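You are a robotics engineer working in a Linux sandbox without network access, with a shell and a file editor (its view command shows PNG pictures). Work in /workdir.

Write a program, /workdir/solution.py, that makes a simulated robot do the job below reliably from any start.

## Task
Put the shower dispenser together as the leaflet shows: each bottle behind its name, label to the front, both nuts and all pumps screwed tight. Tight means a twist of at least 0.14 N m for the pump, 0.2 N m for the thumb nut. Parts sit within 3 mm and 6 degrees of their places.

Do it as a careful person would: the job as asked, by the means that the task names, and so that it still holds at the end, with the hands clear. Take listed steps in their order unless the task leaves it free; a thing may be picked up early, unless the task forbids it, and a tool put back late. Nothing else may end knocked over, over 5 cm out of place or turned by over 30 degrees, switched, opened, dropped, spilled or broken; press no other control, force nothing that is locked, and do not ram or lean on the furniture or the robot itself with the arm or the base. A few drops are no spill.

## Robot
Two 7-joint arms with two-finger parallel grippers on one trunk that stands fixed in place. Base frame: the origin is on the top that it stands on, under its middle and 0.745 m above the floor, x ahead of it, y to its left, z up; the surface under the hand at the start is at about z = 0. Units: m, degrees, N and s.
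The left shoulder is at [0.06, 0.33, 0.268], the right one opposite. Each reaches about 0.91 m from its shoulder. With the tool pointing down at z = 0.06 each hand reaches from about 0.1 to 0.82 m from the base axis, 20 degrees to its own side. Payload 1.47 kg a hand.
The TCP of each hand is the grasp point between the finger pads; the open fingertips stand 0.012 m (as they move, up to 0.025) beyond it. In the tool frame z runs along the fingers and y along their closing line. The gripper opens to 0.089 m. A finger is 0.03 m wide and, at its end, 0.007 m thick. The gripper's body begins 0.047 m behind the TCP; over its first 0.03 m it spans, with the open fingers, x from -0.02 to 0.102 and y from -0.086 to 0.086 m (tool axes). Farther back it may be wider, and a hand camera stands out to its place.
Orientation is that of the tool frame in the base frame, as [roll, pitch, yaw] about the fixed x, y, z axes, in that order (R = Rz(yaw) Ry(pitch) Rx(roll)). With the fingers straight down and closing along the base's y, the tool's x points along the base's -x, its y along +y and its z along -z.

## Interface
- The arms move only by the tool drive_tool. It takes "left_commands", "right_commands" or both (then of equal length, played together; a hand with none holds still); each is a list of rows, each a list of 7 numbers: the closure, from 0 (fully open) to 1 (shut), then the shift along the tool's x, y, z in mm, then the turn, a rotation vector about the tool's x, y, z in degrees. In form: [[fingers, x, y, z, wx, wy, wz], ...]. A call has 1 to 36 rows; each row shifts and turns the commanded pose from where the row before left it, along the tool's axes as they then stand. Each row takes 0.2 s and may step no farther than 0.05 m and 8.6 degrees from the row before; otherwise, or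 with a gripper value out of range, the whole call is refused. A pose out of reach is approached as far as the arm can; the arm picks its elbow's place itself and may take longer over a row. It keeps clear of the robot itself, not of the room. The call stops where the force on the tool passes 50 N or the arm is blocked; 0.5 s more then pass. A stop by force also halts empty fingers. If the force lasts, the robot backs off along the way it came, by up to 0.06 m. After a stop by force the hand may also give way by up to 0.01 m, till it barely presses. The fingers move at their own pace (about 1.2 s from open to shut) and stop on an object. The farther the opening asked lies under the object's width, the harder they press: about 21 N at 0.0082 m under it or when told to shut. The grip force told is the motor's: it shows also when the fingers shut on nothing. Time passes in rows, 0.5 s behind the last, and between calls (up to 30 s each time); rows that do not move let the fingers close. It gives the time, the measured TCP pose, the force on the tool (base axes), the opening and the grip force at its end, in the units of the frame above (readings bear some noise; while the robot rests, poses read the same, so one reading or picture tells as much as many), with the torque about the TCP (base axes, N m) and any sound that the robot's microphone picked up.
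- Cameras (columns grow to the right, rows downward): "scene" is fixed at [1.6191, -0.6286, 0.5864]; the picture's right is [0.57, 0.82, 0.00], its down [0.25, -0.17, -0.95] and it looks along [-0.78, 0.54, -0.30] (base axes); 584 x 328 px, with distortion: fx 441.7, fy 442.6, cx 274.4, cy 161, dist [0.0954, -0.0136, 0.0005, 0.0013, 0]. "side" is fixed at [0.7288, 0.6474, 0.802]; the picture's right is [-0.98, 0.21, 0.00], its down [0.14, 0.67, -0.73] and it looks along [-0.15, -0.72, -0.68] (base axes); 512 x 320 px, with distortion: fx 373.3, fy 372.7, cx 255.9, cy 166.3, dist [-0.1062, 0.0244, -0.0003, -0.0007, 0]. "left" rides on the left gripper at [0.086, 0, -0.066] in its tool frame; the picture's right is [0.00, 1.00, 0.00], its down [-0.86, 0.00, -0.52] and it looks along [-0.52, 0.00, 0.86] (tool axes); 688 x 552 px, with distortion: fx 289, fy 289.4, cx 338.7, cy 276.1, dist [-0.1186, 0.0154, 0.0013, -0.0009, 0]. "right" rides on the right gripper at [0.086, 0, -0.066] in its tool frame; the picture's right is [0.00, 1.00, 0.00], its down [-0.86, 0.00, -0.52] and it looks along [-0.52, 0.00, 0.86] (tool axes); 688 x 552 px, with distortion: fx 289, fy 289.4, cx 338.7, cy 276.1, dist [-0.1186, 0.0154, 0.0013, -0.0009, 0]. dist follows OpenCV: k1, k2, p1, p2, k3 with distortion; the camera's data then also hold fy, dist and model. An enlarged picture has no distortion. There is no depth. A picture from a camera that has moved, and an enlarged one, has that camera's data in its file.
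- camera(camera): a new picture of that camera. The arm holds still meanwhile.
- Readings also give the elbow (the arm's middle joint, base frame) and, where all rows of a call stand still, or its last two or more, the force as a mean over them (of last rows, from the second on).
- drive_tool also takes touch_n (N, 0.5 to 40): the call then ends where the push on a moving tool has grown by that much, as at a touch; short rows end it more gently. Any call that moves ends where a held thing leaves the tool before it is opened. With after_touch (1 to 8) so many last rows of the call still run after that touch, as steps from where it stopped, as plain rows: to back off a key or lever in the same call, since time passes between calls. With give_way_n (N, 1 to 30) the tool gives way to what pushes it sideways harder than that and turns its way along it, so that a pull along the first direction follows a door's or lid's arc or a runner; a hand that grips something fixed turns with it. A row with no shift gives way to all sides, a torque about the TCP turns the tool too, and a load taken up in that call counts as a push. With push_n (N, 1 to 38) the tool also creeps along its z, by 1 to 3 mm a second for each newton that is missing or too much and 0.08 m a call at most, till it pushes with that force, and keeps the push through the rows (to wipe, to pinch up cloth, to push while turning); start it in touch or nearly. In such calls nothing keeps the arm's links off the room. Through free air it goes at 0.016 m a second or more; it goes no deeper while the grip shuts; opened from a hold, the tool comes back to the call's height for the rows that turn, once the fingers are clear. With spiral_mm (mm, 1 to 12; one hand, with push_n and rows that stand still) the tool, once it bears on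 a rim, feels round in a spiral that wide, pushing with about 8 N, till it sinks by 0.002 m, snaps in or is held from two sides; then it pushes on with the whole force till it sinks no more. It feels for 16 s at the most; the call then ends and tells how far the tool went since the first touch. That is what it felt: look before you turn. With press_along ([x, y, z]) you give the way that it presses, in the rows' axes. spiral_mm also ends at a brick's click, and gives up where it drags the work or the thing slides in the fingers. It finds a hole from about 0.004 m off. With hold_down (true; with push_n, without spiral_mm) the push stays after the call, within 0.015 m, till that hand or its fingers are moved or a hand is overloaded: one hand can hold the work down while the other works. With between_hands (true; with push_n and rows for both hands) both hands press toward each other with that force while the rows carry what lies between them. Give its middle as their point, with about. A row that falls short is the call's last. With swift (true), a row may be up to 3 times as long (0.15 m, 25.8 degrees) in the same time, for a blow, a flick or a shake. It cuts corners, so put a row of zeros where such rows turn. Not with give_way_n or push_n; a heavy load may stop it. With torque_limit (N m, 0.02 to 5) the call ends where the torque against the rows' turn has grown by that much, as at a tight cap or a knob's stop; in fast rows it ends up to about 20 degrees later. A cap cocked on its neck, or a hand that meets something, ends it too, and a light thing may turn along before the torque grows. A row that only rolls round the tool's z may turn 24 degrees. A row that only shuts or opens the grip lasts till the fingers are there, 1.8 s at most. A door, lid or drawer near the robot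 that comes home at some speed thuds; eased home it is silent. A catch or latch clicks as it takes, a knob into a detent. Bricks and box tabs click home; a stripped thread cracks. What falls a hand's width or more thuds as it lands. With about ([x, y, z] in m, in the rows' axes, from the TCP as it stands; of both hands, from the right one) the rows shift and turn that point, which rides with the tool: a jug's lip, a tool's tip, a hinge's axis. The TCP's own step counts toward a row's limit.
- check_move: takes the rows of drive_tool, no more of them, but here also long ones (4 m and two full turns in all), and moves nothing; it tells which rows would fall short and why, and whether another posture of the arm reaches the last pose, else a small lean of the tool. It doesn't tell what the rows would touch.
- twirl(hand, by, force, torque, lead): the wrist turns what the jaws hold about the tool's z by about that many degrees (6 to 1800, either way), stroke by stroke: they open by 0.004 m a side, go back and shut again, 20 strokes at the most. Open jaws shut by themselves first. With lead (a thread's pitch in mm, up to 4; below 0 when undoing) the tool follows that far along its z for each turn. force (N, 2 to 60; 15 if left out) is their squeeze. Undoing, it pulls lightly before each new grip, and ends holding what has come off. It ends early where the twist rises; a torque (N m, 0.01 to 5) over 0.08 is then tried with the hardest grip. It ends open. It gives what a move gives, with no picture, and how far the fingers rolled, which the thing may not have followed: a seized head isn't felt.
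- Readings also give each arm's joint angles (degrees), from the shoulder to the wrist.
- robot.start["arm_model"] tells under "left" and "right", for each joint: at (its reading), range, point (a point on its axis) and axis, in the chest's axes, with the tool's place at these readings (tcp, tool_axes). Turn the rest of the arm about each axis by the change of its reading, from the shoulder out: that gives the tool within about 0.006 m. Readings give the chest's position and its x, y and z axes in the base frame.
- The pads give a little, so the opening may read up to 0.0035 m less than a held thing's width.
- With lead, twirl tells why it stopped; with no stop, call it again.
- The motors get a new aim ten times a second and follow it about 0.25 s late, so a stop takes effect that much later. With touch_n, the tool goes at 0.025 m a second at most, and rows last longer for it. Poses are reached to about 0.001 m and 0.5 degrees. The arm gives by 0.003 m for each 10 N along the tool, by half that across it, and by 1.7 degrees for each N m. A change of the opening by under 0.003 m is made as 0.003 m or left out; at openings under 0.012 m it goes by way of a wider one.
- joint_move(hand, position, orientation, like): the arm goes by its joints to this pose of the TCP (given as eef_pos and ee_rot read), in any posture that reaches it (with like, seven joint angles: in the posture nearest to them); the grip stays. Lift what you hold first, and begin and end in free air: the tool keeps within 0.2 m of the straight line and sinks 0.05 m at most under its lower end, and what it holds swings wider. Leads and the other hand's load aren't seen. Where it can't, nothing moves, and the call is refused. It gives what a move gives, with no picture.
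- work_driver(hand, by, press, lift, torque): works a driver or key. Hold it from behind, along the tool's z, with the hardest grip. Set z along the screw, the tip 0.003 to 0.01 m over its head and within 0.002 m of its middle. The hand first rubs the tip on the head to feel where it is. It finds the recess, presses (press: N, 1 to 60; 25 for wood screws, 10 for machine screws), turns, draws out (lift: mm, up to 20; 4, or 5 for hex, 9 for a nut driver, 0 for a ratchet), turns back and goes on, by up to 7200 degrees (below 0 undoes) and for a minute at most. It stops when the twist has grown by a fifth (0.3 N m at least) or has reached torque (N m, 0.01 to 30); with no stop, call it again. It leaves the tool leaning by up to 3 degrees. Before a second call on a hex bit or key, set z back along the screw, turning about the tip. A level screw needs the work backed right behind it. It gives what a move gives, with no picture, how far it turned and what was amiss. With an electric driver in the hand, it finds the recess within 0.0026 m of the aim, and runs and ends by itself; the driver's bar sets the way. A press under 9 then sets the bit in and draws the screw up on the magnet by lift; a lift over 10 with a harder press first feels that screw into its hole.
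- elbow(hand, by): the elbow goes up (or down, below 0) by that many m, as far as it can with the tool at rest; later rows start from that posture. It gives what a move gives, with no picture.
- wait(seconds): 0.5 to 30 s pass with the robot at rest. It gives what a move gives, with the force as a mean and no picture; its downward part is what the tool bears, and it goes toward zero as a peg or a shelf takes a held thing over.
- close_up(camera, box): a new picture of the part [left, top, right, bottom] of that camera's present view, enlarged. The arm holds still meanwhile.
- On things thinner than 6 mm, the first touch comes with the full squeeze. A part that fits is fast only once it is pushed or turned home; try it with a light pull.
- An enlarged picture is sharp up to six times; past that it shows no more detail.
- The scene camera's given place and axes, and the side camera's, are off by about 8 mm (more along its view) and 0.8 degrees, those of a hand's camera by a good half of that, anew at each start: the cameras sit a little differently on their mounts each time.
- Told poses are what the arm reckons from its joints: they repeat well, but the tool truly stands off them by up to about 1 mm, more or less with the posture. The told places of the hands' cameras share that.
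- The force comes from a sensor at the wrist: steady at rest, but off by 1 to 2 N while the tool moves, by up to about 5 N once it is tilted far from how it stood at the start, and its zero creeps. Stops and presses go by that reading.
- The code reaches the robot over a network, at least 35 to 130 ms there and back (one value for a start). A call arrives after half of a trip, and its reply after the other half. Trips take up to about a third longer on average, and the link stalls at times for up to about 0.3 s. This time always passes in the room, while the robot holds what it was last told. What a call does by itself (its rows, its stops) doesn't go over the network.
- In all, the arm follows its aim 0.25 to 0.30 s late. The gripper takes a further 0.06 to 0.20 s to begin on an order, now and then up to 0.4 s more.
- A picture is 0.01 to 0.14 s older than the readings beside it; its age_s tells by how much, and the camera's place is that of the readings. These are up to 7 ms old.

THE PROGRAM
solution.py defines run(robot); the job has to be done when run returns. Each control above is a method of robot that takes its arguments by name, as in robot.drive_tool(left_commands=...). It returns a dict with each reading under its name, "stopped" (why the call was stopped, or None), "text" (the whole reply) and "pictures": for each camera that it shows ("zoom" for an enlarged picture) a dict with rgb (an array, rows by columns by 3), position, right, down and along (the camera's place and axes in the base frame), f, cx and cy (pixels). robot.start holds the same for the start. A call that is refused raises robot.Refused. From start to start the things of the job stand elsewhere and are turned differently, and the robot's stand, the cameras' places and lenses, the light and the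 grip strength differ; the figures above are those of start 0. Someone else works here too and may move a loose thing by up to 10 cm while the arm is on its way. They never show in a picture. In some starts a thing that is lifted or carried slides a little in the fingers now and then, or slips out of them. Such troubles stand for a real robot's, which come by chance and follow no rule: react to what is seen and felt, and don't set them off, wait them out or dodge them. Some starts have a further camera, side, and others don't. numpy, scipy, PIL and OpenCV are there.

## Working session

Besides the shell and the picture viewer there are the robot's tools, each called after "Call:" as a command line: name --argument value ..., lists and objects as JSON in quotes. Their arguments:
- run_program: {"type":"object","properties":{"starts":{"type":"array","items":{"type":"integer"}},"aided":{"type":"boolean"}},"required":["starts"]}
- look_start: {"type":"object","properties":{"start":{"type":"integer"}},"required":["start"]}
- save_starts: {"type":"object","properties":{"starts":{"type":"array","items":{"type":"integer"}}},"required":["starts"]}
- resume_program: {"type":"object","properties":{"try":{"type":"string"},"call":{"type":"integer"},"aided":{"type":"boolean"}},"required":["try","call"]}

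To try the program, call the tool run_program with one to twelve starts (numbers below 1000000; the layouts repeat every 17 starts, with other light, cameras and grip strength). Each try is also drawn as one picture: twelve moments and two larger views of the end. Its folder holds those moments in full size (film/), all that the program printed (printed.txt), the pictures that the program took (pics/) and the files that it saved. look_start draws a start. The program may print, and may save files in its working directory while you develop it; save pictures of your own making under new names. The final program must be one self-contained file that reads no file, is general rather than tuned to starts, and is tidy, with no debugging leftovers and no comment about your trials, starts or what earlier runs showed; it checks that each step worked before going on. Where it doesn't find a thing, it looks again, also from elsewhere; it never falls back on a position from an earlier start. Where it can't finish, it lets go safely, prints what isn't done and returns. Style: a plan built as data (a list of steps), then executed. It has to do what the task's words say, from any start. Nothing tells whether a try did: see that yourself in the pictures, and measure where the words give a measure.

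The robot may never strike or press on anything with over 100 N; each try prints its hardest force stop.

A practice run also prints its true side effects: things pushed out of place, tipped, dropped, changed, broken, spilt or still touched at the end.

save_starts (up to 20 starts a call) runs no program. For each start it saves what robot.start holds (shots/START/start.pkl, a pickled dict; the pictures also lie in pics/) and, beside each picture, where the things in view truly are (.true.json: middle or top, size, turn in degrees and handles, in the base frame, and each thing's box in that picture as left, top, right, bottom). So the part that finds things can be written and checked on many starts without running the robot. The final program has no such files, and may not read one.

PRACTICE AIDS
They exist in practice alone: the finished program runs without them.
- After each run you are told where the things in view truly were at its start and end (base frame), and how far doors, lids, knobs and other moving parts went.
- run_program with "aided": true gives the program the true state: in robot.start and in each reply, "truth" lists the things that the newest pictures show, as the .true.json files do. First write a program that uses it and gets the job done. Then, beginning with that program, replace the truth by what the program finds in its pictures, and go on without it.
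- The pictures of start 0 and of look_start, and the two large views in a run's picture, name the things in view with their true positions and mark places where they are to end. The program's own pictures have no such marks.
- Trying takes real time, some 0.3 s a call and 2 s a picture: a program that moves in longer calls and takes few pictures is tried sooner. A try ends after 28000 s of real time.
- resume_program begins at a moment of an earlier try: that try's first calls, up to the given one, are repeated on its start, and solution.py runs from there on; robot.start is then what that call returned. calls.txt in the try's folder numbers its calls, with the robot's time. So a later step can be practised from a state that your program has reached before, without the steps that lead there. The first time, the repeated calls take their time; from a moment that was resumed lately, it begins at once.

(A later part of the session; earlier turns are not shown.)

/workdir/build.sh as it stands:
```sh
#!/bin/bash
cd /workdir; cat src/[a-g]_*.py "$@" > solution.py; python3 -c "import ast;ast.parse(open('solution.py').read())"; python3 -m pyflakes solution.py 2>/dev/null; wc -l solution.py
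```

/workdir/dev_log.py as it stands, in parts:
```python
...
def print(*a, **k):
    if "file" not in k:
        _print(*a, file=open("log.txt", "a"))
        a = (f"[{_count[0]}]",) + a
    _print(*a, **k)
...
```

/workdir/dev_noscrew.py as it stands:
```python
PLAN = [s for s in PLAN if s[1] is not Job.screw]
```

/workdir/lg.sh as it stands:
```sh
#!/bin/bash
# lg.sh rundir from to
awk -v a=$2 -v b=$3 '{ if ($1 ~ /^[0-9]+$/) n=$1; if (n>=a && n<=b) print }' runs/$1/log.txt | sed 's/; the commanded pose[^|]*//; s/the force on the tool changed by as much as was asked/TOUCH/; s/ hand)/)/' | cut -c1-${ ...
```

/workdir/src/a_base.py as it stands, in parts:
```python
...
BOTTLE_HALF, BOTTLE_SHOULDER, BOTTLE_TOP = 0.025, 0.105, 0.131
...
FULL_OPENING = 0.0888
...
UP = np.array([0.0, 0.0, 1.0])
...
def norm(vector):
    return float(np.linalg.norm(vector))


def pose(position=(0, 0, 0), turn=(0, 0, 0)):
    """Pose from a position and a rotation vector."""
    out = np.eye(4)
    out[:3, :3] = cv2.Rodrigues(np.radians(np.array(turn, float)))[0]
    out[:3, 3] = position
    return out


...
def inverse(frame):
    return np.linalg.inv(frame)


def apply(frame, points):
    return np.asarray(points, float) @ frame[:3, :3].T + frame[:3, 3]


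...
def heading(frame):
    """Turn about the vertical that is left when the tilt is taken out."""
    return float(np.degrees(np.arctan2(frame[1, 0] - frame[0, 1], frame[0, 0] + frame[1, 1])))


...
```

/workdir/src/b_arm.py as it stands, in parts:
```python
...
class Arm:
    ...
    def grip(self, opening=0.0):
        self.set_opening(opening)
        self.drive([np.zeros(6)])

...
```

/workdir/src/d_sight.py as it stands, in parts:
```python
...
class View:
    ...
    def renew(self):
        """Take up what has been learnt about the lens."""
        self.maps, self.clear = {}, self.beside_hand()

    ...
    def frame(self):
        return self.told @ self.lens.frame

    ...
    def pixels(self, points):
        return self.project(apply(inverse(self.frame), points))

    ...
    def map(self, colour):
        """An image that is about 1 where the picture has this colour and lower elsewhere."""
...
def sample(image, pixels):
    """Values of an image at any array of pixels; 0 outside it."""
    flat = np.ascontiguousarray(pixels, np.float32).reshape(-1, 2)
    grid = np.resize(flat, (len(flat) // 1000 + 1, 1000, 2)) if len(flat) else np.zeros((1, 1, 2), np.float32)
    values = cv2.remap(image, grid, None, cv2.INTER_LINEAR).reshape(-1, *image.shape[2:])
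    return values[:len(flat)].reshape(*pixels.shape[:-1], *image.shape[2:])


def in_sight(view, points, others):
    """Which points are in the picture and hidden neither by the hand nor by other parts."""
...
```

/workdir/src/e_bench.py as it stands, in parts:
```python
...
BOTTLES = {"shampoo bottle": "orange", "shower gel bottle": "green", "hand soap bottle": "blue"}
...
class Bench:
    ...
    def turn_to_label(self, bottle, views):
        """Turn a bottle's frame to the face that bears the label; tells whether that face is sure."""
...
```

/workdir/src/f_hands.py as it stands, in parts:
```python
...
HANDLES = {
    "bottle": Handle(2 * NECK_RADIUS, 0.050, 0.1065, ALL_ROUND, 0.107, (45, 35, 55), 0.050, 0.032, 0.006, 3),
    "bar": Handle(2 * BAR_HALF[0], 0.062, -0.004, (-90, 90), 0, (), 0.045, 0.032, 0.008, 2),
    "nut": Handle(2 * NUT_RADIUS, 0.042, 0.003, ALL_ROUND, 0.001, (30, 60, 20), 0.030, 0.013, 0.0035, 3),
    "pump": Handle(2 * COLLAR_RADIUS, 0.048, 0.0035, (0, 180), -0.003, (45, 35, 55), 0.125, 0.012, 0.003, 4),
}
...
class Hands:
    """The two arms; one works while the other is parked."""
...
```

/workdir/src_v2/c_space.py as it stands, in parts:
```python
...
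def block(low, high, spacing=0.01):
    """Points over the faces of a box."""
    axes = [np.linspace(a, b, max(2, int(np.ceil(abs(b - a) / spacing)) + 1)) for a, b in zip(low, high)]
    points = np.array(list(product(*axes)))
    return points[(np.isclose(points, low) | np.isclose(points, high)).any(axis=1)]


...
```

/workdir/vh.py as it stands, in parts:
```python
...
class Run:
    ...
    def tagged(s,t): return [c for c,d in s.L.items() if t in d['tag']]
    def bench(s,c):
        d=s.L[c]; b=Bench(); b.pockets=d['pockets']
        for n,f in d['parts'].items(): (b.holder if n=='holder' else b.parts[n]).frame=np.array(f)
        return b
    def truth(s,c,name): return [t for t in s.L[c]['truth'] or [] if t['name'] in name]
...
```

```bash
cd /workdir && for s in 21 22 23 27 28 29 31; do echo $s $(awk '/STEP stand the shampoo/{exit} /search/{n++} END{print n+0}' runs/025_start$s/log.txt); done; cat > t10.py <<'E'
from vh import *
import sys
for run in sys.argv[1:]:
    R=Run(run)
    cs=R.tagged('find_holder')+R.tagged('find_parts'); V=[R.view(c) for c in cs]
    last=R.tagged('take')[0]
    B=R.bench(last)
    for v in V:
        d=R.L[last]['lens'][v.d['cam']]; v.lens.frame=np.array(d[0]); v.lens.board=np.array(d[1]); v.renew()
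    for n in BOTTLES:
        bottle=B.parts[n]; f0=bottle.frame
        faces, marks = [bottle.frame @ pose(turn=(0, 0, angle)) for angle in (0, 90, 180, 270)], []
        others = [other for other in B.known if other.name != bottle.name]
        for face in faces:
            label = apply(face, block((BOTTLE_HALF, -0.012, 0.045), (BOTTLE_HALF, 0.012, 0.075), 0.008))
            total, weight = 0, 0
            for view in V:
                way, seen = view.frame[:3, 3] - label.mean(axis=0), in_sight(view, label, others)
                slant = way @ face[:3, 0] / norm(way)
                if slant > 0.22 and seen.mean() > 0.5:
                    pale, own = (sample(view.map(colour), view.pixels(label[seen])) for colour in ("pale", bottle.colour))
                    total, weight = total + np.median(pale - own) * slant ** 2, weight + slant ** 2
            marks.append(total / weight if weight else np.nan)
        print(run,n,np.round(marks,2).tolist(),B.turn_to_label(bottle,V),round(heading(inverse(f0)@bottle.frame)), np.round((inverse(B.holder.frame)@f0)[:2,3],2).tolist(), round(heading(inverse(B.holder.frame)@f0)), [t['yaw'] for t in R.truth(cs[0],n)])
E
python3 t10.py 025_start21 025_start22 025_start27 025_start31
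```

```text
21 4
22 4
23 4
27 0
28 0
29 4
31 4
025_start21 shampoo bottle [1.42, -1.75, -0.77, -1.09] True 0 [0.05, -0.26] 6 [96.0]
025_start21 shower gel bottle [1.07, -1.38, nan, -1.04] True 0 [-0.04, -0.2] -8 [82.0]
025_start21 hand soap bottle [nan, -1.2, -0.12, nan] False -90 [0.14, -0.32] 4 [94.0]
025_start22 shampoo bottle [1.45, -1.63, -1.72, -1.35] True 0 [0.06, -0.25] 68 [158.0]
025_start22 shower gel bottle [0.95, -1.38, nan, -1.29] True 0 [-0.04, -0.2] -8 [82.0]
025_start22 hand soap bottle [nan, -1.19, -0.58, nan] False -90 [0.14, -0.3] 14 [104.0]
025_start27 shampoo bottle [1.27, -1.4, -1.54, -1.65] True 0 [0.05, -0.27] -120 [-30.0]
025_start27 shower gel bottle [0.98, -1.34, nan, -1.11] True 0 [-0.04, -0.2] -8 [82.0]
025_start27 hand soap bottle [0.96, -0.86, nan, -1.11] True 0 [0.15, -0.29] 138 [-132.0]
025_start31 shampoo bottle [1.31, -1.77, -0.85, -1.22] True 0 [0.05, -0.26] 6 [96.0]
025_start31 shower gel bottle [1.01, -1.36, nan, -1.11] True 0 [-0.04, -0.2] -8 [82.0]
025_start31 hand soap bottle [nan, -1.22, -0.22, nan] False -90 [0.14, -0.32] 4 [94.0]
```

```bash
cd /workdir && grep -l "left the tool" runs/*/log.txt; for f in $(grep -l "left the tool" runs/*/log.txt); do echo $f; grep -B2 -A1 "left the tool" $f | grep -v "^  #" | cut -c1-120 | grep -v "^--" | head -24; done 2>/dev/null | head -90
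```

```text
runs/019_start12/log.txt
runs/019_start18/log.txt
runs/019_start19/log.txt
runs/019_start8/log.txt
runs/025_start23/log.txt
runs/019_start12/log.txt
107 191 l drive 8 {'touch_n': 5.0} [0.6425, 0.0758, 0.0374] [179.9, 9.9, -90.0] F [0.1, -0.1, -0.1] M [0.01, 0.0, 0.01] 
108 193 l drive 1  [0.6425, 0.0758, 0.0374] [179.9, 9.9, -90.0] F [0.1, 0.1, -0.2] M [0.0, 0.02, 0.01] op 0.0261 28.2 j 
109 194 l drive 4  [0.6423, 0.0755, 0.0682] [179.9, 9.9, -90.0] F [0.2, -0.1, -0.1] M [0.01, 0.02, 0.01] op 0.0 9.5 j [1
fit thumb nut 2: the left hand did not arrive: stopped in row 4 (left hand): the held thing left the tool; the commanded
110 195 l drive 1  [0.6423, 0.0754, 0.068] [179.9, 9.9, -90.0] F [0.2, -0.2, -0.2] M [0.03, 0.03, 0.0] op 0.0149 0.1 j [
runs/019_start18/log.txt
39 61 r drive 8 {'touch_n': 5.0} [0.4698, -0.1302, 0.1395] [-180.0, -0.1, -8.1] F [-0.2, 0.0, 0.4] M [-0.02, -0.02, 0.01
40 62 r drive 1  [0.4698, -0.1301, 0.1396] [-180.0, -0.1, -8.1] F [-0.3, 0.1, 0.6] M [-0.05, -0.02, 0.01] op 0.0231 27.4
41 64 r drive 4  [0.4697, -0.13, 0.1697] [-179.9, -0.1, -8.1] F [-0.3, 0.4, 0.4] M [-0.07, -0.06, 0.0] op 0.0 12.3 j [17
stand the shower gel bottle behind its name: the right hand did not arrive: stopped in row 4 (right hand): the held thin
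42 65 r drive 1  [0.4697, -0.13, 0.1697] [-179.9, -0.1, -8.1] F [-0.4, 0.3, 0.3] M [-0.05, -0.05, 0.0] op 0.0147 0.0 j [
runs/019_start19/log.txt
39 61 r drive 8 {'touch_n': 5.0} [0.4697, -0.1299, 0.1399] [180.0, 0.0, -7.8] F [-0.2, 0.2, 0.1] M [-0.02, -0.03, 0.0] o
40 62 r drive 1  [0.4699, -0.1299, 0.1401] [180.0, -0.1, -7.9] F [-0.2, 0.3, 0.2] M [-0.03, -0.04, 0.0] op 0.0231 21.0 j
41 64 r drive 4  [0.4696, -0.1301, 0.17] [180.0, -0.1, -7.9] F [-0.2, 0.1, -0.4] M [-0.02, -0.02, -0.01] op 0.0 12.0 j [
stand the shower gel bottle behind its name: the right hand did not arrive: stopped in row 4 (right hand): the held thin
42 65 r drive 1  [0.4696, -0.1301, 0.1699] [180.0, -0.1, -7.8] F [-0.1, 0.2, -0.1] M [-0.03, -0.02, 0.0] op 0.0148 0.1 j
runs/019_start8/log.txt
40 62 r drive 1  [0.4701, -0.23, 0.1393] [179.9, 0.0, -7.9] F [0.1, -0.1, 0.1] M [0.03, 0.02, 0.0] op 0.0231 28.0 j [14,
41 64 r drive 4  [0.4701, -0.2299, 0.17] [179.9, -0.1, -7.9] F [-0.2, 0.1, -0.7] M [-0.01, -0.03, -0.01] op 0.0231 28.1 
42 66 r drive 20  [0.4931, -0.13, 0.3044] [179.8, -0.1, -3.9] F [0.3, 0.1, 0.1] M [-0.01, 0.03, 0.0] op 0.0 20.7 j [19, 
stand the shower gel bottle behind its name: the right hand did not arrive: stopped in row 11 (right hand): the held thi
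43 68 r drive 1  [0.493, -0.1299, 0.304] [179.9, 0.0, -3.9] F [0.2, 0.1, -0.3] M [-0.01, 0.02, -0.01] op 0.0147 0.0 j [1
runs/025_start23/log.txt
52 102 r drive 9 {'touch_n': 5.0} [0.2627, -0.1756, 0.1401] [179.9, -0.2, -39.0] F [-0.1, 0.0, 0.1] M [0.0, -0.01, 0.0] 
53 104 r drive 1  [0.2629, -0.1755, 0.1403] [179.6, 0.0, -39.0] F [0.3, 0.3, 0.2] M [-0.02, 0.0, 0.0] op 0.0232 23.2 j [
54 106 r drive 4  [0.2627, -0.1756, 0.17] [179.8, -0.1, -39.0] F [-0.1, -0.1, 0.0] M [0.01, -0.01, 0.0] op 0.0 11.8 j [1
stand the shampoo bottle behind its name: the right hand did not arrive (stopped in row 4 (right hand): the held thing l
55 108 r drive 1  [0.2626, -0.1757, 0.1699] [179.8, -0.1, -39.0] F [-0.1, -0.1, -0.1] M [0.01, -0.02, -0.01] op 0.0141 0
121 256 r drive 1  [0.5117, -0.0611, 0.0398] [-179.9, 0.2, 44.8] F [0.1, 0.1, 0.0] M [0.0, -0.08, -0.01] op 0.0441 24.0 
122 258 r drive 4  [0.5116, -0.0609, 0.07] [-179.9, 0.2, 44.8] F [-0.2, 0.2, -1.7] M [-0.03, -0.04, 0.0] op 0.0441 23.9 
NOTE heard: thud | stopped in row 7 (right hand): the held thing left the tool; the commanded pose is now the measured o
123 260 r drive 13  [0.4964, -0.0458, 0.1904] [-180.0, 0.0, 44.8] F [-0.4, 0.9, 0.0] M [-0.11, -0.06, 0.0] op 0.0279 1.0
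lay the locking bar over the necks: the right hand did not arrive (stopped in row 7 (right hand): the held thing left th
124 262 r drive 1  [0.4966, -0.0454, 0.1904] [180.0, 0.0, 44.7] F [-0.2, 0.2, 0.1] M [-0.02, -0.05, 0.01] op 0.0424 0.0 
210 472 l drive 1  [0.6438, 0.0904, 0.0388] [179.9, 9.9, -96.1] F [0.3, -0.4, 0.6] M [0.07, 0.03, 0.04] op 0.026 23.4 j 
211 474 l drive 4  [0.6434, 0.0908, 0.0688] [179.9, 9.9, -96.1] F [0.1, -0.1, -0.4] M [0.01, 0.02, 0.03] op 0.026 23.3 j
NOTE heard: thud | stopped in row 7 (left hand): the held thing left the tool; the commanded pose is now the measured on
212 477 l drive 14  [0.5968, 0.1019, 0.1514] [179.9, 9.9, -72.5] F [0.1, -0.3, 0.3] M [0.04, 0.04, 0.04] op 0.0 18.7 j [
set thumb nut 2 on its thread: the left hand did not arrive (stopped in row 7 (left hand): the held thing left the tool;
213 478 l drive 1  [0.5968, 0.1018, 0.1511] [179.8, 9.9, -72.7] F [0.2, -0.2, 0.2] M [0.02, 0.03, 0.04] op 0.0141 0.1 j 
```

```bash
cd /workdir && cat > dev_drop.py <<'E'


# ==== dev only: stage falls by opening the fingers on the way
DROP = {"bottle": 0.45, "bar": 0.6, "nut": 0.7, "pump": 0.5}
_carry = Hands.carry; _dropped = set(); _rng = [None]
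def _staged(self):
    grasp = self.grasp; arm = grasp.arm
    if _rng[0] is None: _rng[0] = np.random.default_rng(int(abs(arm.link.robot.start["left_eef_pos"][0] * 1e4 + arm.link.robot.start["right_eef_pos"][1] * 1e6)))
    if grasp.part.name in _dropped: return _carry(self)
    _dropped.add(grasp.part.name)
    if _rng[0].random() > DROP[grasp.part.kind]: return _carry(self)
    share = _rng[0].uniform(0.15, 0.8); calls = [0]; plain = arm.drive
    def drive(rows, **o):
        calls[0] += 1
        if calls[0] != 2: return plain(rows, **o)
        k = int(share * len(rows)); wide = float(1 - (HANDLES[grasp.part.kind].width + 0.008) / FULL_OPENING)
        rows = np.array(rows[:k + 3], float)
        commands = [[1.0 if i < k else wide, *(row[:3] * 1000).tolist(), *row[3:].tolist()] for i, row in enumerate(rows)][-36:]
        arm.run("drive_tool", **{f"{arm.name}_commands": commands})
        del arm.drive
        arm.grip(HANDLES[grasp.part.kind].width + 0.012); arm.grip()
        print("STAGED FALL of", grasp.part.name, np.round(arm.position, 3).tolist())
        return "the held thing left the tool"
    arm.drive = drive
    try: return _carry(self)
    finally: arm.__dict__.pop("drive", None)
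Hands.carry = _staged
ATTEMPTS = 5
_carry_out = carry_out
def carry_out(job, title, *a):
    ok = _carry_out(job, title, *a)
    if not ok: print("GAVE UP", title)
    return ok or title.startswith("find") is False
E
cat > dd.py <<'E'
import json,glob,numpy as np,cv2,os
def load(run):
    """pictures of a run with tag, truth, readings"""
    run=run if run.startswith('/') else '/workdir/runs/'+run
    fs=[f for f in sorted(glob.glob(run+'/pics/*.png'),key=lambda f:int(os.path.basename(f).split('_')[0])) if not os.path.basename(f).startswith('000_')]
    out=[]
    for f,l in zip(fs,open(run+'/truth.jsonl')):
        d=json.loads(l); d['file']=f; assert d['cams'][0] in f,(f,d['cams']); out.append(d)
    return out
def pic(f):
    d=json.load(open(f[:-4]+'.json')); d['rgb']=cv2.imread(f)[:,:,::-1].copy(); d['file']=f; return d
E
./build.sh dev_noscrew.py dev_drop.py dev_log.py
```

```text
1687 solution.py
```

Call:
run_program --starts '[0,3,6,8,10,15]' --aided true

```text
start 0: the program ran to its end; ended at 528 s after 344 calls; force stops 0; side effects: none; picture: runs/026_start0/film.png
truly, at the start (base frame, m): shampoo bottle middle [0.56, -0.288, 0.075], turned 96.0 degrees; shower gel bottle middle [0.47, -0.23, 0.075], turned 82.0 degrees; hand soap bottle middle [0.642, -0.324, 0.075], turned 167.0 degrees; locking bar middle [0.655, -0.03, 0.024], turned 90.0 degrees; pump middle [0.635, 0.247, 0.091], turned -180.0 degrees; pump middle [0.56, 0.247, 0.091], turned -180.0 degrees; pump middle [0.485, 0.247, 0.091], turned -180.0 degrees; thumb nut middle [0.65, 0.16, 0.017], turned 90.0 degrees; thumb nut middle [0.57, 0.16, 0.017], turned 90.0 degrees; shower dispenser leaflet middle [0.235, 0.001, 0.133], turned 105.0 degrees; dispenser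 holder middle [0.515, -0.03, 0.077], turned 90.0 degrees; beige work board middle [0.56, -0.03, 0.061], turned 90.0 degrees
truly, at the end (base frame, m): shampoo bottle middle [0.514, -0.1, 0.087], turned 90.0 degrees; shower gel bottle middle [0.514, -0.03, 0.087], turned 90.0 degrees; hand soap bottle middle [0.767, -0.304, 0.026], turned 0.0 degrees; locking bar middle [0.515, -0.03, 0.129], turned 90.0 degrees; pump middle [0.635, 0.247, 0.091], turned -180.0 degrees; pump middle [0.521, -0.031, 0.116], turned 83.0 degrees; pump middle [0.351, 0.125, 0.014], turned 23.0 degrees; thumb nut middle [0.515, -0.152, 0.146], turned -168.0 degrees; thumb nut middle [0.515, 0.092, 0.146], turned 154.0 degrees
[76] NOTE heard: thud
[78] STAGED FALL of hand soap bottle [0.608, -0.226, 0.304]
[78] stand the hand soap bottle behind its name: the right hand did not arrive (the held thing left the tool)
[96] stand the hand soap bottle behind its name: no hand can get at the hand soap bottle
[96] stand the hand soap bottle behind its name: no hand can get at the hand soap bottle
[96] stand the hand soap bottle behind its name: no hand can get at the hand soap bottle
[96] stand the hand soap bottle behind its name: no hand can get at the hand soap bottle
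[96] GAVE UP stand the hand soap bottle behind its name
[122] NOTE heard: thud
[124] STAGED FALL of thumb nut 1 [0.55, -0.059, 0.204]
[124] set thumb nut 1 on its thread: the left hand did not arrive (the held thing left the tool)
[258] NOTE heard: thud
[260] STAGED FALL of pump 1 [0.495, 0.142, 0.296]
[260] set pump 1 on its thread: the left hand did not arrive (the held thing left the tool)
[282] set pump 1 on its thread: no hand can get at the pump 1
[282] set pump 1 on its thread: no hand can get at the pump 1
[282] set pump 1 on its thread: no hand can get at the pump 1
[282] set pump 1 on its thread: no hand can get at the pump 1
[282] GAVE UP set pump 1 on its thread
[301] set pump 3 on its thread: no hand can get at the pump 3
[302] set pump 3 on its thread: no hand can get at the pump 3
[302] set pump 3 on its thread: no hand can get at the pump 3
[302] set pump 3 on its thread: no hand can get at the pump 3
[302] set pump 3 on its thread: no hand can get at the pump 3
[302] GAVE UP set pump 3 on its thread
[310] look the work over: not seen in place: hand soap bottle, thumb nut 1, thumb nut 2, pump 1, pump 2, pump 3
[318] look the work over: not seen in place: hand soap bottle, thumb nut 1, thumb nut 2, pump 1, pump 2, pump 3
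[326] look the work over: not seen in place: hand soap bottle, thumb nut 1, thumb nut 2, pump 1, pump 2, pump 3
[334] look the work over: not seen in place: hand soap bottle, thumb nut 1, thumb nut 2, pump 1, pump 2, pump 3
[342] look the work over: not seen in place: hand soap bottle, thumb nut 1, thumb nut 2, pump 1, pump 2, pump 3
[342] GAVE UP look the work over
[344] The dispenser is put together.
[344] real time 797 cpu 37 turned []

start 3: the program ran to its end; ended at 573 s after 385 calls; force stops 0; side effects: none; picture: runs/026_start3/film.png
truly, at the start (base frame, m): shampoo bottle middle [0.56, -0.288, 0.075], turned 96.0 degrees; shower gel bottle middle [0.483, -0.245, 0.075], turned -31.0 degrees; hand soap bottle middle [0.637, -0.327, 0.075], turned -9.0 degrees; locking bar middle [0.655, -0.03, 0.024], turned 90.0 degrees; pump middle [0.635, 0.247, 0.091], turned -180.0 degrees; pump middle [0.56, 0.247, 0.091], turned -180.0 degrees; pump middle [0.485, 0.247, 0.091], turned -180.0 degrees; thumb nut middle [0.618, 0.149, 0.017], turned -155.0 degrees; thumb nut middle [0.57, 0.16, 0.017], turned 90.0 degrees; shower dispenser leaflet middle [0.22, -0.016, 0.133], turned 84.0 degrees; dispenser holder middle [0.515, -0.03, 0.077], turned 90.0 degrees
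truly, at the end (base frame, m): shampoo bottle middle [0.515, -0.099, 0.087], turned 90.0 degrees; shower gel bottle middle [0.586, -0.199, 0.034], turned 19.0 degrees; hand soap bottle middle [0.514, 0.04, 0.087], turned 90.0 degrees; locking bar middle [0.514, -0.028, 0.129], turned 90.0 degrees; pump middle [0.601, 0.128, 0.024], turned 117.0 degrees; pump middle [0.56, 0.248, 0.091], turned 180.0 degrees; pump middle [0.522, -0.1, 0.116], turned 84.0 degrees; thumb nut middle [0.663, 0.132, 0.017], turned -94.0 degrees; thumb nut middle [0.621, 0.211, 0.017], turned 92.0 degrees; dispenser holder middle [0.514, -0.029, 0.077], turned 90.0 degrees; beige work board middle [0.56, -0.03, 0.061], turned 90.0 degrees; shower dispenser leaflet middle [0.215, -0.011, 0.133], turned 83.0 degrees
tretched; short by 0.012 m and 0.0 degrees) | the left upper arm l
[294] set thumb nut 2 on its thread: the left hand did not arrive (stopped in row 8 (left hand): the arm was blocked (upper arm on something outside); the commanded pose is now the measured one)
[295] GAVE UP set thumb nut 2 on its thread
[314] set pump 2 on its thread: no hand can get at the pump 2
[315] set pump 2 on its thread: no hand can get at the pump 2
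[315] set pump 2 on its thread: no hand can get at the pump 2
[315] set pump 2 on its thread: no hand can get at the pump 2
[315] set pump 2 on its thread: no hand can get at the pump 2
[315] GAVE UP set pump 2 on its thread
[324] NOTE heard: thud | hardest press of base, trunk or arm so far: 45 N | stops so far: 5
[326] STAGED FALL of pump 3 [0.538, 0.081, 0.291]
[326] set pump 3 on its thread: the left hand did not arrive (the held thing left the tool)
[376] set pump 3 on its thread: no hand can get at the pump 3
[376] set pump 3 on its thread: no hand can get at the pump 3
[376] set pump 3 on its thread: no hand can get at the pump 3
[376] set pump 3 on its thread: no hand can get at the pump 3
[376] GAVE UP set pump 3 on its thread
[385] Traceback (most recent call last):
  File "solution.py", line 1682, in run
    _run(robot)
    ~~~~^^^^^^^
  File "solution.py", line 1566, in run
    if not carry_out(job, *step):
           ~~~~~~~~~^^^^^^^^^^^^
  File "solution.py", line 1603, in carry_out
    ok = _carry_out(job, title, *a)
  File "solution.py", line 1554, in carry_out
    action(job, *arguments)
    ~~~~~~^^^^^^^^^^^^^^^^^
  File "solution.py", line 1674, in go
    _note("STEP", title); action(job, *a)
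                          ~~~~~~^^^^^^^^^
  File "solution.py", line 1530, in inspect
    matches = fit(views, dict.fromkeys(bench.parts.values(), (0.003, 0.003, 0.002, 0, 0, 3)), bench.known)
  File "solution.py", line 1656, in fit
    r = _fit(*a, **k); _last[0] = {p.name: round(m, 2) for p, m in r.items()}; return r
  File "solution.py", line 652, in fit
    edges = {(view, part): Edges(view, part, others, reach) for view, part in product(views, parts)}
                           ~~~~~^^^^^^^^^^^^^^^^^^^^^^^^^^^
  File "solution.py", line 612, in __init__
    seen_from = inverse(view.frame) @ part.frame
                ~~~~~~~~~~~~~~~~~~~~^~~~~~~~~~~~
ValueError: matmul: Input operand 1 does not have enough dimensions (has 0, gufunc core with signature (n?,k),(k,m?)->(n?,m?) requires 1)

[385] real time 891 cpu 50 turned []

start 6: the program ran to its end; ended at 763 s after 458 calls; force stops 0; side effects: none; picture: runs/026_start6/film.png
truly, at the start (base frame, m): shampoo bottle middle [0.263, -0.175, 0.075], turned 51.0 degrees; shower gel bottle middle [0.221, -0.064, 0.075], turned 56.0 degrees; hand soap bottle middle [0.286, -0.28, 0.075], turned 49.0 degrees; locking bar middle [0.513, -0.06, 0.024], turned 45.0 degrees; pump middle [0.695, 0.15, 0.091], turned 135.0 degrees; pump middle [0.642, 0.203, 0.091], turned 135.0 degrees; pump middle [0.588, 0.256, 0.091], turned 135.0 degrees; thumb nut middle [0.644, 0.093, 0.017], turned 11.0 degrees; thumb nut middle [0.587, 0.134, 0.017], turned 45.0 degrees; shower dispenser leaflet middle [0.269, 0.297, 0.133], turned 67.0 degrees; dispenser holder middle [0.414, 0.039, 0.077], turned 45.0 degrees; beige work board middle [0.445, 0.007, 0.061], turned 45.0 degrees
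truly, at the end (base frame, m): shampoo bottle middle [0.365, -0.011, 0.087], turned 45.0 degrees; shower gel bottle middle [0.414, 0.039, 0.087], turned 45.0 degrees; hand soap bottle middle [0.42, 0.133, 0.058], turned 47.0 degrees; locking bar middle [0.465, -0.013, 0.012], turned 46.0 degrees; pump middle [0.397, 0.152, 0.05], turned 52.0 degrees; pump middle [0.597, 0.174, 0.039], turned -65.0 degrees; pump middle [0.37, -0.016, 0.116], turned 39.0 degrees; thumb nut middle [0.5, 0.125, 0.146], turned 97.0 degrees; thumb nut middle [0.328, -0.047, 0.146], turned 124.0 degrees; dispenser holder middle [0.414, 0.039, 0.077], turned 45.0 degrees; beige work board middle [0.446, 0.007, 0.061], turned 45.0 degrees; shower dispenser leaflet middle [0.269, 0.297, 0.133], turned 67.0 degrees
E UP lay the locking bar over the necks
[168] NOTE heard: thud
[170] STAGED FALL of thumb nut 2 [0.594, 0.104, 0.153]
[170] set thumb nut 2 on its thread: the left hand did not arrive (the held thing left the tool)
[234] NOTE heard: thud, thud
[236] STAGED FALL of pump 2 [0.442, 0.06, 0.298]
[236] set pump 2 on its thread: the left hand did not arrive (the held thing left the tool)
[257] set pump 2 on its thread: no hand can get at the pump 2
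[257] set pump 2 on its thread: no hand can get at the pump 2
[257] set pump 2 on its thread: no hand can get at the pump 2
[257] set pump 2 on its thread: no hand can get at the pump 2
[257] GAVE UP set pump 2 on its thread
[266] NOTE heard: thud
[268] STAGED FALL of pump 3 [0.602, 0.123, 0.28]
[268] set pump 3 on its thread: the left hand did not arrive (the held thing left the tool)
[293] set pump 3 on its thread: the fingers met something on the way to the pump 3
[360] set pump 3 on its thread: the pump 3 does not sit as it should
[376] set pump 3 on its thread: the left hand did not arrive (out of reach)
[439] set pump 3 on its thread: the pump 3 does not go down on its seat
[450] GAVE UP set pump 3 on its thread
[458] Traceback (most recent call last):
  File "solution.py", line 1682, in run
    _run(robot)
    ~~~~^^^^^^^
  File "solution.py", line 1566, in run
    if not carry_out(job, *step):
           ~~~~~~~~~^^^^^^^^^^^^
  File "solution.py", line 1603, in carry_out
    ok = _carry_out(job, title, *a)
  File "solution.py", line 1554, in carry_out
    action(job, *arguments)
    ~~~~~~^^^^^^^^^^^^^^^^^
  File "solution.py", line 1674, in go
    _note("STEP", title); action(job, *a)
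                          ~~~~~~^^^^^^^^^
  File "solution.py", line 1530, in inspect
    matches = fit(views, dict.fromkeys(bench.parts.values(), (0.003, 0.003, 0.002, 0, 0, 3)), bench.known)
  File "solution.py", line 1656, in fit
    r = _fit(*a, **k); _last[0] = {p.name: round(m, 2) for p, m in r.items()}; return r
  File "solution.py", line 652, in fit
    edges = {(view, part): Edges(view, part, others, reach) for view, part in product(views, parts)}
                           ~~~~~^^^^^^^^^^^^^^^^^^^^^^^^^^^
  File "solution.py", line 612, in __init__
    seen_from = inverse(view.frame) @ part.frame
                ~~~~~~~~~~~~~~~~~~~~^~~~~~~~~~~~
ValueError: matmul: Input operand 1 does not have enough dimensions (has 0, gufunc core with signature (n?,k),(k,m?)->(n?,m?) requires 1)

[458] real time 1361 cpu 62 turned []

start 8: the program ran to its end; ended at 514 s after 325 calls; force stops 0; side effects: sd gel pump on the floor; picture: runs/026_start8/film.png
truly, at the start (base frame, m): shampoo bottle middle [0.56, -0.288, 0.075], turned 96.0 degrees; shower gel bottle middle [0.47, -0.23, 0.075], turned 82.0 degrees; hand soap bottle middle [0.655, -0.363, 0.075], turned -168.0 degrees; locking bar middle [0.655, -0.03, 0.024], turned 90.0 degrees; pump middle [0.635, 0.247, 0.091], turned -180.0 degrees; pump middle [0.56, 0.247, 0.091], turned -180.0 degrees; pump middle [0.485, 0.247, 0.091], turned -180.0 degrees; thumb nut middle [0.65, 0.16, 0.017], turned 90.0 degrees; thumb nut middle [0.57, 0.16, 0.017], turned 90.0 degrees; shower dispenser leaflet middle [0.218, 0.013, 0.133], turned 94.0 degrees; dispenser holder middle [0.515, -0.03, 0.077], turned 90.0 degrees; red t-shirt middle [0.54, 0.786, 0.028], its own corners (two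 of the hem, then the upper outer ends) [[0.603, 0.768, 0.002], [0.574, 0.855, 0.002], [0.544, 0.882, 0.001], [0.584, 0.704, 0.001]], the middle of its top edge [0.44, 0.807, 0.002], 20% lying open; beige work board middle [0.56, -0.03, 0.061], turned 90.0 degrees
truly, at the end (base frame, m): shampoo bottle middle [0.514, -0.101, 0.087], turned 90.0 degrees; shower gel bottle middle [0.515, -0.031, 0.087], turned 90.0 degrees; hand soap bottle middle [0.516, 0.041, 0.087], turned 90.0 degrees; locking bar middle [0.515, -0.03, 0.129], turned 90.0 degrees; pump middle [0.523, 0.04, 0.116], turned 84.0 degrees; pump middle [0.681, 0.055, -0.725], turned 60.0 degrees; pump middle [0.67, -0.192, 0.023], turned -138.0 degrees; thumb nut middle [0.515, -0.152, 0.146], turned 74.0 degrees; thumb nut middle [0.516, 0.13, 0.017], turned -142.0 degrees; shower dispenser leaflet middle [0.218, 0.013, 0.133], turned 94.0 degrees
[94] NOTE heard: thud
[96] STAGED FALL of locking bar [0.584, -0.031, 0.19]
[96] lay the locking bar over the necks: the right hand did not arrive (the held thing left the tool)
[161] NOTE heard: thud
[163] STAGED FALL of thumb nut 2 [0.518, 0.091, 0.198]
[163] set thumb nut 2 on its thread: the left hand did not arrive (the held thing left the tool)
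[185] set thumb nut 2 on its thread: no hand can get at the thumb nut 2
[185] set thumb nut 2 on its thread: no hand can get at the thumb nut 2
[185] set thumb nut 2 on its thread: no hand can get at the thumb nut 2
[185] set thumb nut 2 on its thread: no hand can get at the thumb nut 2
[185] GAVE UP set thumb nut 2 on its thread
[192] NOTE heard: thud
[194] STAGED FALL of pump 1 [0.514, -0.087, 0.298]
[194] set pump 1 on its thread: the left hand did not arrive (the held thing left the tool)
[219] set pump 1 on its thread: no hand can get at the pump 1
[219] set pump 1 on its thread: no hand can get at the pump 1
[219] set pump 1 on its thread: no hand can get at the pump 1
[219] set pump 1 on its thread: no hand can get at the pump 1
[219] GAVE UP set pump 1 on its thread
[230] NOTE heard: thud
[231] NOTE heard: thud
[232] STAGED FALL of pump 2 [0.531, 0.049, 0.299]
[232] set pump 2 on its thread: the left hand did not arrive (the held thing left the tool)
[257] set pump 2 on its thread: no hand can get at the pump 2
[257] set pump 2 on its thread: no hand can get at the pump 2
[257] set pump 2 on its thread: no hand can get at the pump 2
[257] set pump 2 on its thread: no hand can get at the pump 2
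[257] GAVE UP set pump 2 on its thread
[287] look the work over: not seen in place: thumb nut 1, thumb nut 2, pump 1, pump 2, pump 3
[295] look the work over: not seen in place: thumb nut 1, thumb nut 2, pump 1, pump 2, pump 3
[305] look the work over: not seen in place: thumb nut 1, thumb nut 2, pump 1, pump 2, pump 3
[313] look the work over: not seen in place: thumb nut 1, thumb nut 2, pump 1, pump 2, pump 3
[323] look the work over: not seen in place: thumb nut 1, thumb nut 2, pump 1, pump 2, pump 3
[323] GAVE UP look the work over
[325] The dispenser is put together.
[325] real time 790 cpu 47 turned []

start 10: the program ran to its end; ended at 521 s after 343 calls; force stops 0; side effects: none; picture: runs/026_start10/film.png
truly, at the start (base frame, m): shampoo bottle middle [0.517, -0.303, 0.075], turned -30.0 degrees; shower gel bottle middle [0.42, -0.23, 0.075], turned 82.0 degrees; hand soap bottle middle [0.614, -0.325, 0.075], turned -132.0 degrees; locking bar middle [0.605, -0.03, 0.024], turned 90.0 degrees; pump middle [0.585, 0.247, 0.091], turned -180.0 degrees; pump middle [0.51, 0.247, 0.091], turned -180.0 degrees; pump middle [0.435, 0.247, 0.091], turned -180.0 degrees; thumb nut middle [0.597, 0.179, 0.017], turned 99.0 degrees; thumb nut middle [0.538, 0.163, 0.017], turned 162.0 degrees; shower dispenser leaflet middle [0.193, 0.028, 0.133], turned 82.0 degrees; dispenser holder middle [0.465, -0.03, 0.077], turned 90.0 degrees; beige work board middle [0.51, -0.03, 0.061], turned 90.0 degrees
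truly, at the end (base frame, m): shampoo bottle middle [0.495, -0.229, 0.075], turned -26.0 degrees; shower gel bottle middle [0.409, -0.264, 0.034], turned 177.0 degrees; hand soap bottle middle [0.546, -0.198, 0.034], turned -150.0 degrees; locking bar middle [0.465, -0.031, 0.129], turned 90.0 degrees; pump middle [0.585, 0.247, 0.091], turned -180.0 degrees; pump middle [0.51, 0.247, 0.091], turned -180.0 degrees; pump middle [0.435, 0.247, 0.091], turned -180.0 degrees; thumb nut middle [0.465, 0.092, 0.146], turned 117.0 degrees; thumb nut middle [0.465, -0.152, 0.146], turned 126.0 degrees; dispenser holder middle [0.465, -0.03, 0.077], turned 90.0 degrees; beige work board middle [0.51, -0.03, 0.061], turned 90.0 degrees; shower dispenser leaflet middle [0.199, 0.022, 0.133], turned 81.0 degrees
tand the hand soap bottle behind its name: no hand can get at the hand soap bottle
[156] stand the hand soap bottle behind its name: no hand can get at the hand soap bottle
[156] stand the hand soap bottle behind its name: no hand can get at the hand soap bottle
[156] stand the hand soap bottle behind its name: no hand can get at the hand soap bottle
[156] GAVE UP stand the hand soap bottle behind its name
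[167] STAGED FALL of locking bar [0.5, -0.03, 0.174]
[167] lay the locking bar over the necks: the right hand did not arrive (the held thing left the tool)
[214] NOTE heard: thud
[216] STAGED FALL of thumb nut 1 [0.479, -0.095, 0.193]
[216] set thumb nut 1 on its thread: the right hand did not arrive (the held thing left the tool)
[243] NOTE the left upper arm leant on something, up to 70 N | hardest press of base, trunk or arm so far: 69 N | stops so far: 1 | stopped in row 7 (left hand):
[243] set thumb nut 1 on its thread: the left hand did not arrive (stopped in row 7 (left hand): the arm was blocked (upper arm on something outside); the commanded pose is now the measured one)
[244] NOTE the left upper arm leant on something, up to 31 N | hardest press of base, trunk or arm so far: 69 N | stops so far: 1
[245] NOTE the left upper arm leant on something, up to 18 N | hardest press of base, trunk or arm so far: 69 N | stops so far: 1
[343] Traceback (most recent call last):
  File "solution.py", line 1682, in run
    _run(robot)
    ~~~~^^^^^^^
  File "solution.py", line 1566, in run
    if not carry_out(job, *step):
           ~~~~~~~~~^^^^^^^^^^^^
  File "solution.py", line 1603, in carry_out
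    ok = _carry_out(job, title, *a)
  File "solution.py", line 1554, in carry_out
    action(job, *arguments)
    ~~~~~~^^^^^^^^^^^^^^^^^
  File "solution.py", line 1674, in go
    _note("STEP", title); action(job, *a)
                          ~~~~~~^^^^^^^^^
  File "solution.py", line 1424, in fit_part
    if not bench.in_place(part):
           ~~~~~~~~~~~~~~^^^^^^
  File "solution.py", line 989, in in_place
    miss = inverse(self.goal(part)) @ part.frame
                   ~~~~~~~~~^^^^^^
  File "solution.py", line 985, in goal
    seat = apply(self.bottle_under(part).frame, (0, 0, COLLAR_SEAT + thread.depth))
  File "solution.py", line 86, in apply
    return np.asarray(points, float) @ frame[:3, :3].T + frame[:3, 3]
                                       ~~~~~^^^^^^^^
TypeError: 'NoneType' object is not subscriptable

[343] real time 784 cpu 42 turned []

start 15: the program ran to its end; ended at 871 s after 490 calls; force stops 0; side effects: none; picture: runs/026_start15/film.png
truly, at the start (base frame, m): shampoo bottle middle [0.671, -0.161, 0.075], turned 141.0 degrees; shower gel bottle middle [0.566, -0.184, 0.075], turned 127.0 degrees; hand soap bottle middle [0.775, -0.138, 0.075], turned 139.0 degrees; locking bar middle [0.555, 0.089, 0.024], turned 135.0 degrees; pump middle [0.345, 0.27, 0.091], turned -135.0 degrees; pump middle [0.292, 0.217, 0.091], turned -135.0 degrees; pump middle [0.239, 0.164, 0.091], turned -135.0 degrees; thumb nut middle [0.429, 0.225, 0.017], turned 180.0 degrees; thumb nut middle [0.361, 0.163, 0.017], turned 135.0 degrees; beige work board middle [0.488, 0.021, 0.061], turned 135.0 degrees; dispenser holder middle [0.456, -0.011, 0.077], turned 135.0 degrees; shower dispenser leaflet middle [0.271,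 -0.186, 0.076], turned 135.0 degrees
truly, at the end (base frame, m): shampoo bottle middle [0.671, -0.161, 0.075], turned 141.0 degrees; shower gel bottle middle [0.566, -0.184, 0.075], turned 127.0 degrees; hand soap bottle middle [0.775, -0.138, 0.075], turned 139.0 degrees; locking bar middle [0.555, 0.089, 0.024], turned 135.0 degrees; pump middle [0.345, 0.27, 0.091], turned -135.0 degrees; pump middle [0.292, 0.217, 0.091], turned -135.0 degrees; pump middle [0.239, 0.164, 0.091], turned -135.0 degrees; thumb nut middle [0.429, 0.225, 0.017], turned 180.0 degrees; thumb nut middle [0.361, 0.163, 0.017], turned 135.0 degrees; shower dispenser leaflet middle [0.271, -0.186, 0.076], turned 135.0 degrees
[115] find the parts: the hand soap bottle is not to be found
[207] find the parts: the hand soap bottle is not to be found
[302] find the parts: the hand soap bottle is not to be found
[396] find the parts: the hand soap bottle is not to be found
[488] find the parts: the hand soap bottle is not to be found
[488] GAVE UP find the parts
[490] Not done: find the parts; stand the shampoo bottle behind its name; stand the shower gel bottle behind its name; stand the hand soap bottle behind its name; lay the locking bar over the necks; set thumb nut 1 on its thread; set thumb nut 2 on its thread; set pump 1 on its thread; set pump 2 on its thread; set pump 3 on its thread; look the work over; clear the hands
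[490] real time 1183 cpu 141 turned []
```

```bash
cd /workdir
ls runs/026_start15/pics | head -5; ./lg.sh 026_start15 20 70 170 | grep -v " drive \| joint " | head -70
```

```text
000_left.json
000_left.png
000_right.json
000_right.png
000_scene.json
20 camera left look_around<find_holder
22 camera left look_around<find_holder
  # calibrate holder True {'holder': 0.88} [-0.1, 5.4, 0.1, -0.0, -0.0, 0.5]
  # STEP find the parts
  # find pump 1 True {'pump 1': 0.83} ('at', [120.9, 271.8, 112.1, 0.0, 0.0, -111.9])
  # find pump 2 True {'pump 2': 0.94} ('at', [-30.3, 271.3, 112.3, 0.0, 0.0, -87.1])
  # find pump 3 True {'pump 3': 0.1} ('at', [45.3, 271.5, 112.1, 0.0, 0.0, -97.1])
25 camera left look_around<find_parts
27 camera left look_around<find_parts
29 camera left look_around<find_parts
31 camera left look_around<find_parts
  # find pump 1 True {'pump 1': 0.89} ('at', [47.3, 269.2, 112.6, 0.0, -0.0, 90.7])
  # find pump 2 True {'pump 2': 0.67} ('at', [-28.5, 269.1, 112.3, 0.0, -0.0, 91.2])
  # find pump 3 True {'pump 3': 0.7} ('at', [122.9, 269.2, 113.1, 0.0, -0.0, 90.7])
  # find shampoo bottle True {'shampoo bottle': 0.62} ('at', [45.9, -260.2, 1.0, 0.0, -0.0, 7.3])
  # find shower gel bottle True {'shower gel bottle': 0.67} ('at', [-45.1, -202.7, 0.2, -0.0, -0.0, -8.0])
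  # find hand soap bottle True {'hand soap bottle': 0.6} ('at', [135.8, -317.0, 1.1, 0.0, 0.0, -85.0])
36 camera right look_around<find_parts
38 camera right look_around<find_parts
40 camera right look_around<find_parts
42 camera right look_around<find_parts
  # find shampoo bottle True {'shampoo bottle': 0.89} ('at', [43.1, -258.4, -0.2, 0.0, 0.0, 6.0])
  # find shower gel bottle True {'shower gel bottle': 0.9} ('at', [-47.0, -200.1, -0.6, 0.0, 0.0, -8.0])
  # find hand soap bottle True {'hand soap bottle': 0.38} ('at', [133.6, -316.5, -0.0, 0.0, 0.0, -85.9])
45 camera right look_around<search
47 camera right look_around<search
  # find hand soap bottle True {'hand soap bottle': 0.88} ('at', [133.0, -316.4, 0.5, 0.0, 0.0, -85.5])
50 camera right look_around<search
53 camera right look_around<search
56 camera right look_around<search
58 camera right look_around<search
60 camera right look_around<search
63 camera right look_around<search
  # find hand soap bottle True {'hand soap bottle': 0.2} [1.7, 3.0, -0.5, -0.0, 0.0, 91.9]
66 camera right look_around<search
68 camera right look_around<search
  # find hand soap bottle True {'hand soap bottle': 0.85} [-3.7, 2.1, 1.0, -0.0, 0.0, -92.6]
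```

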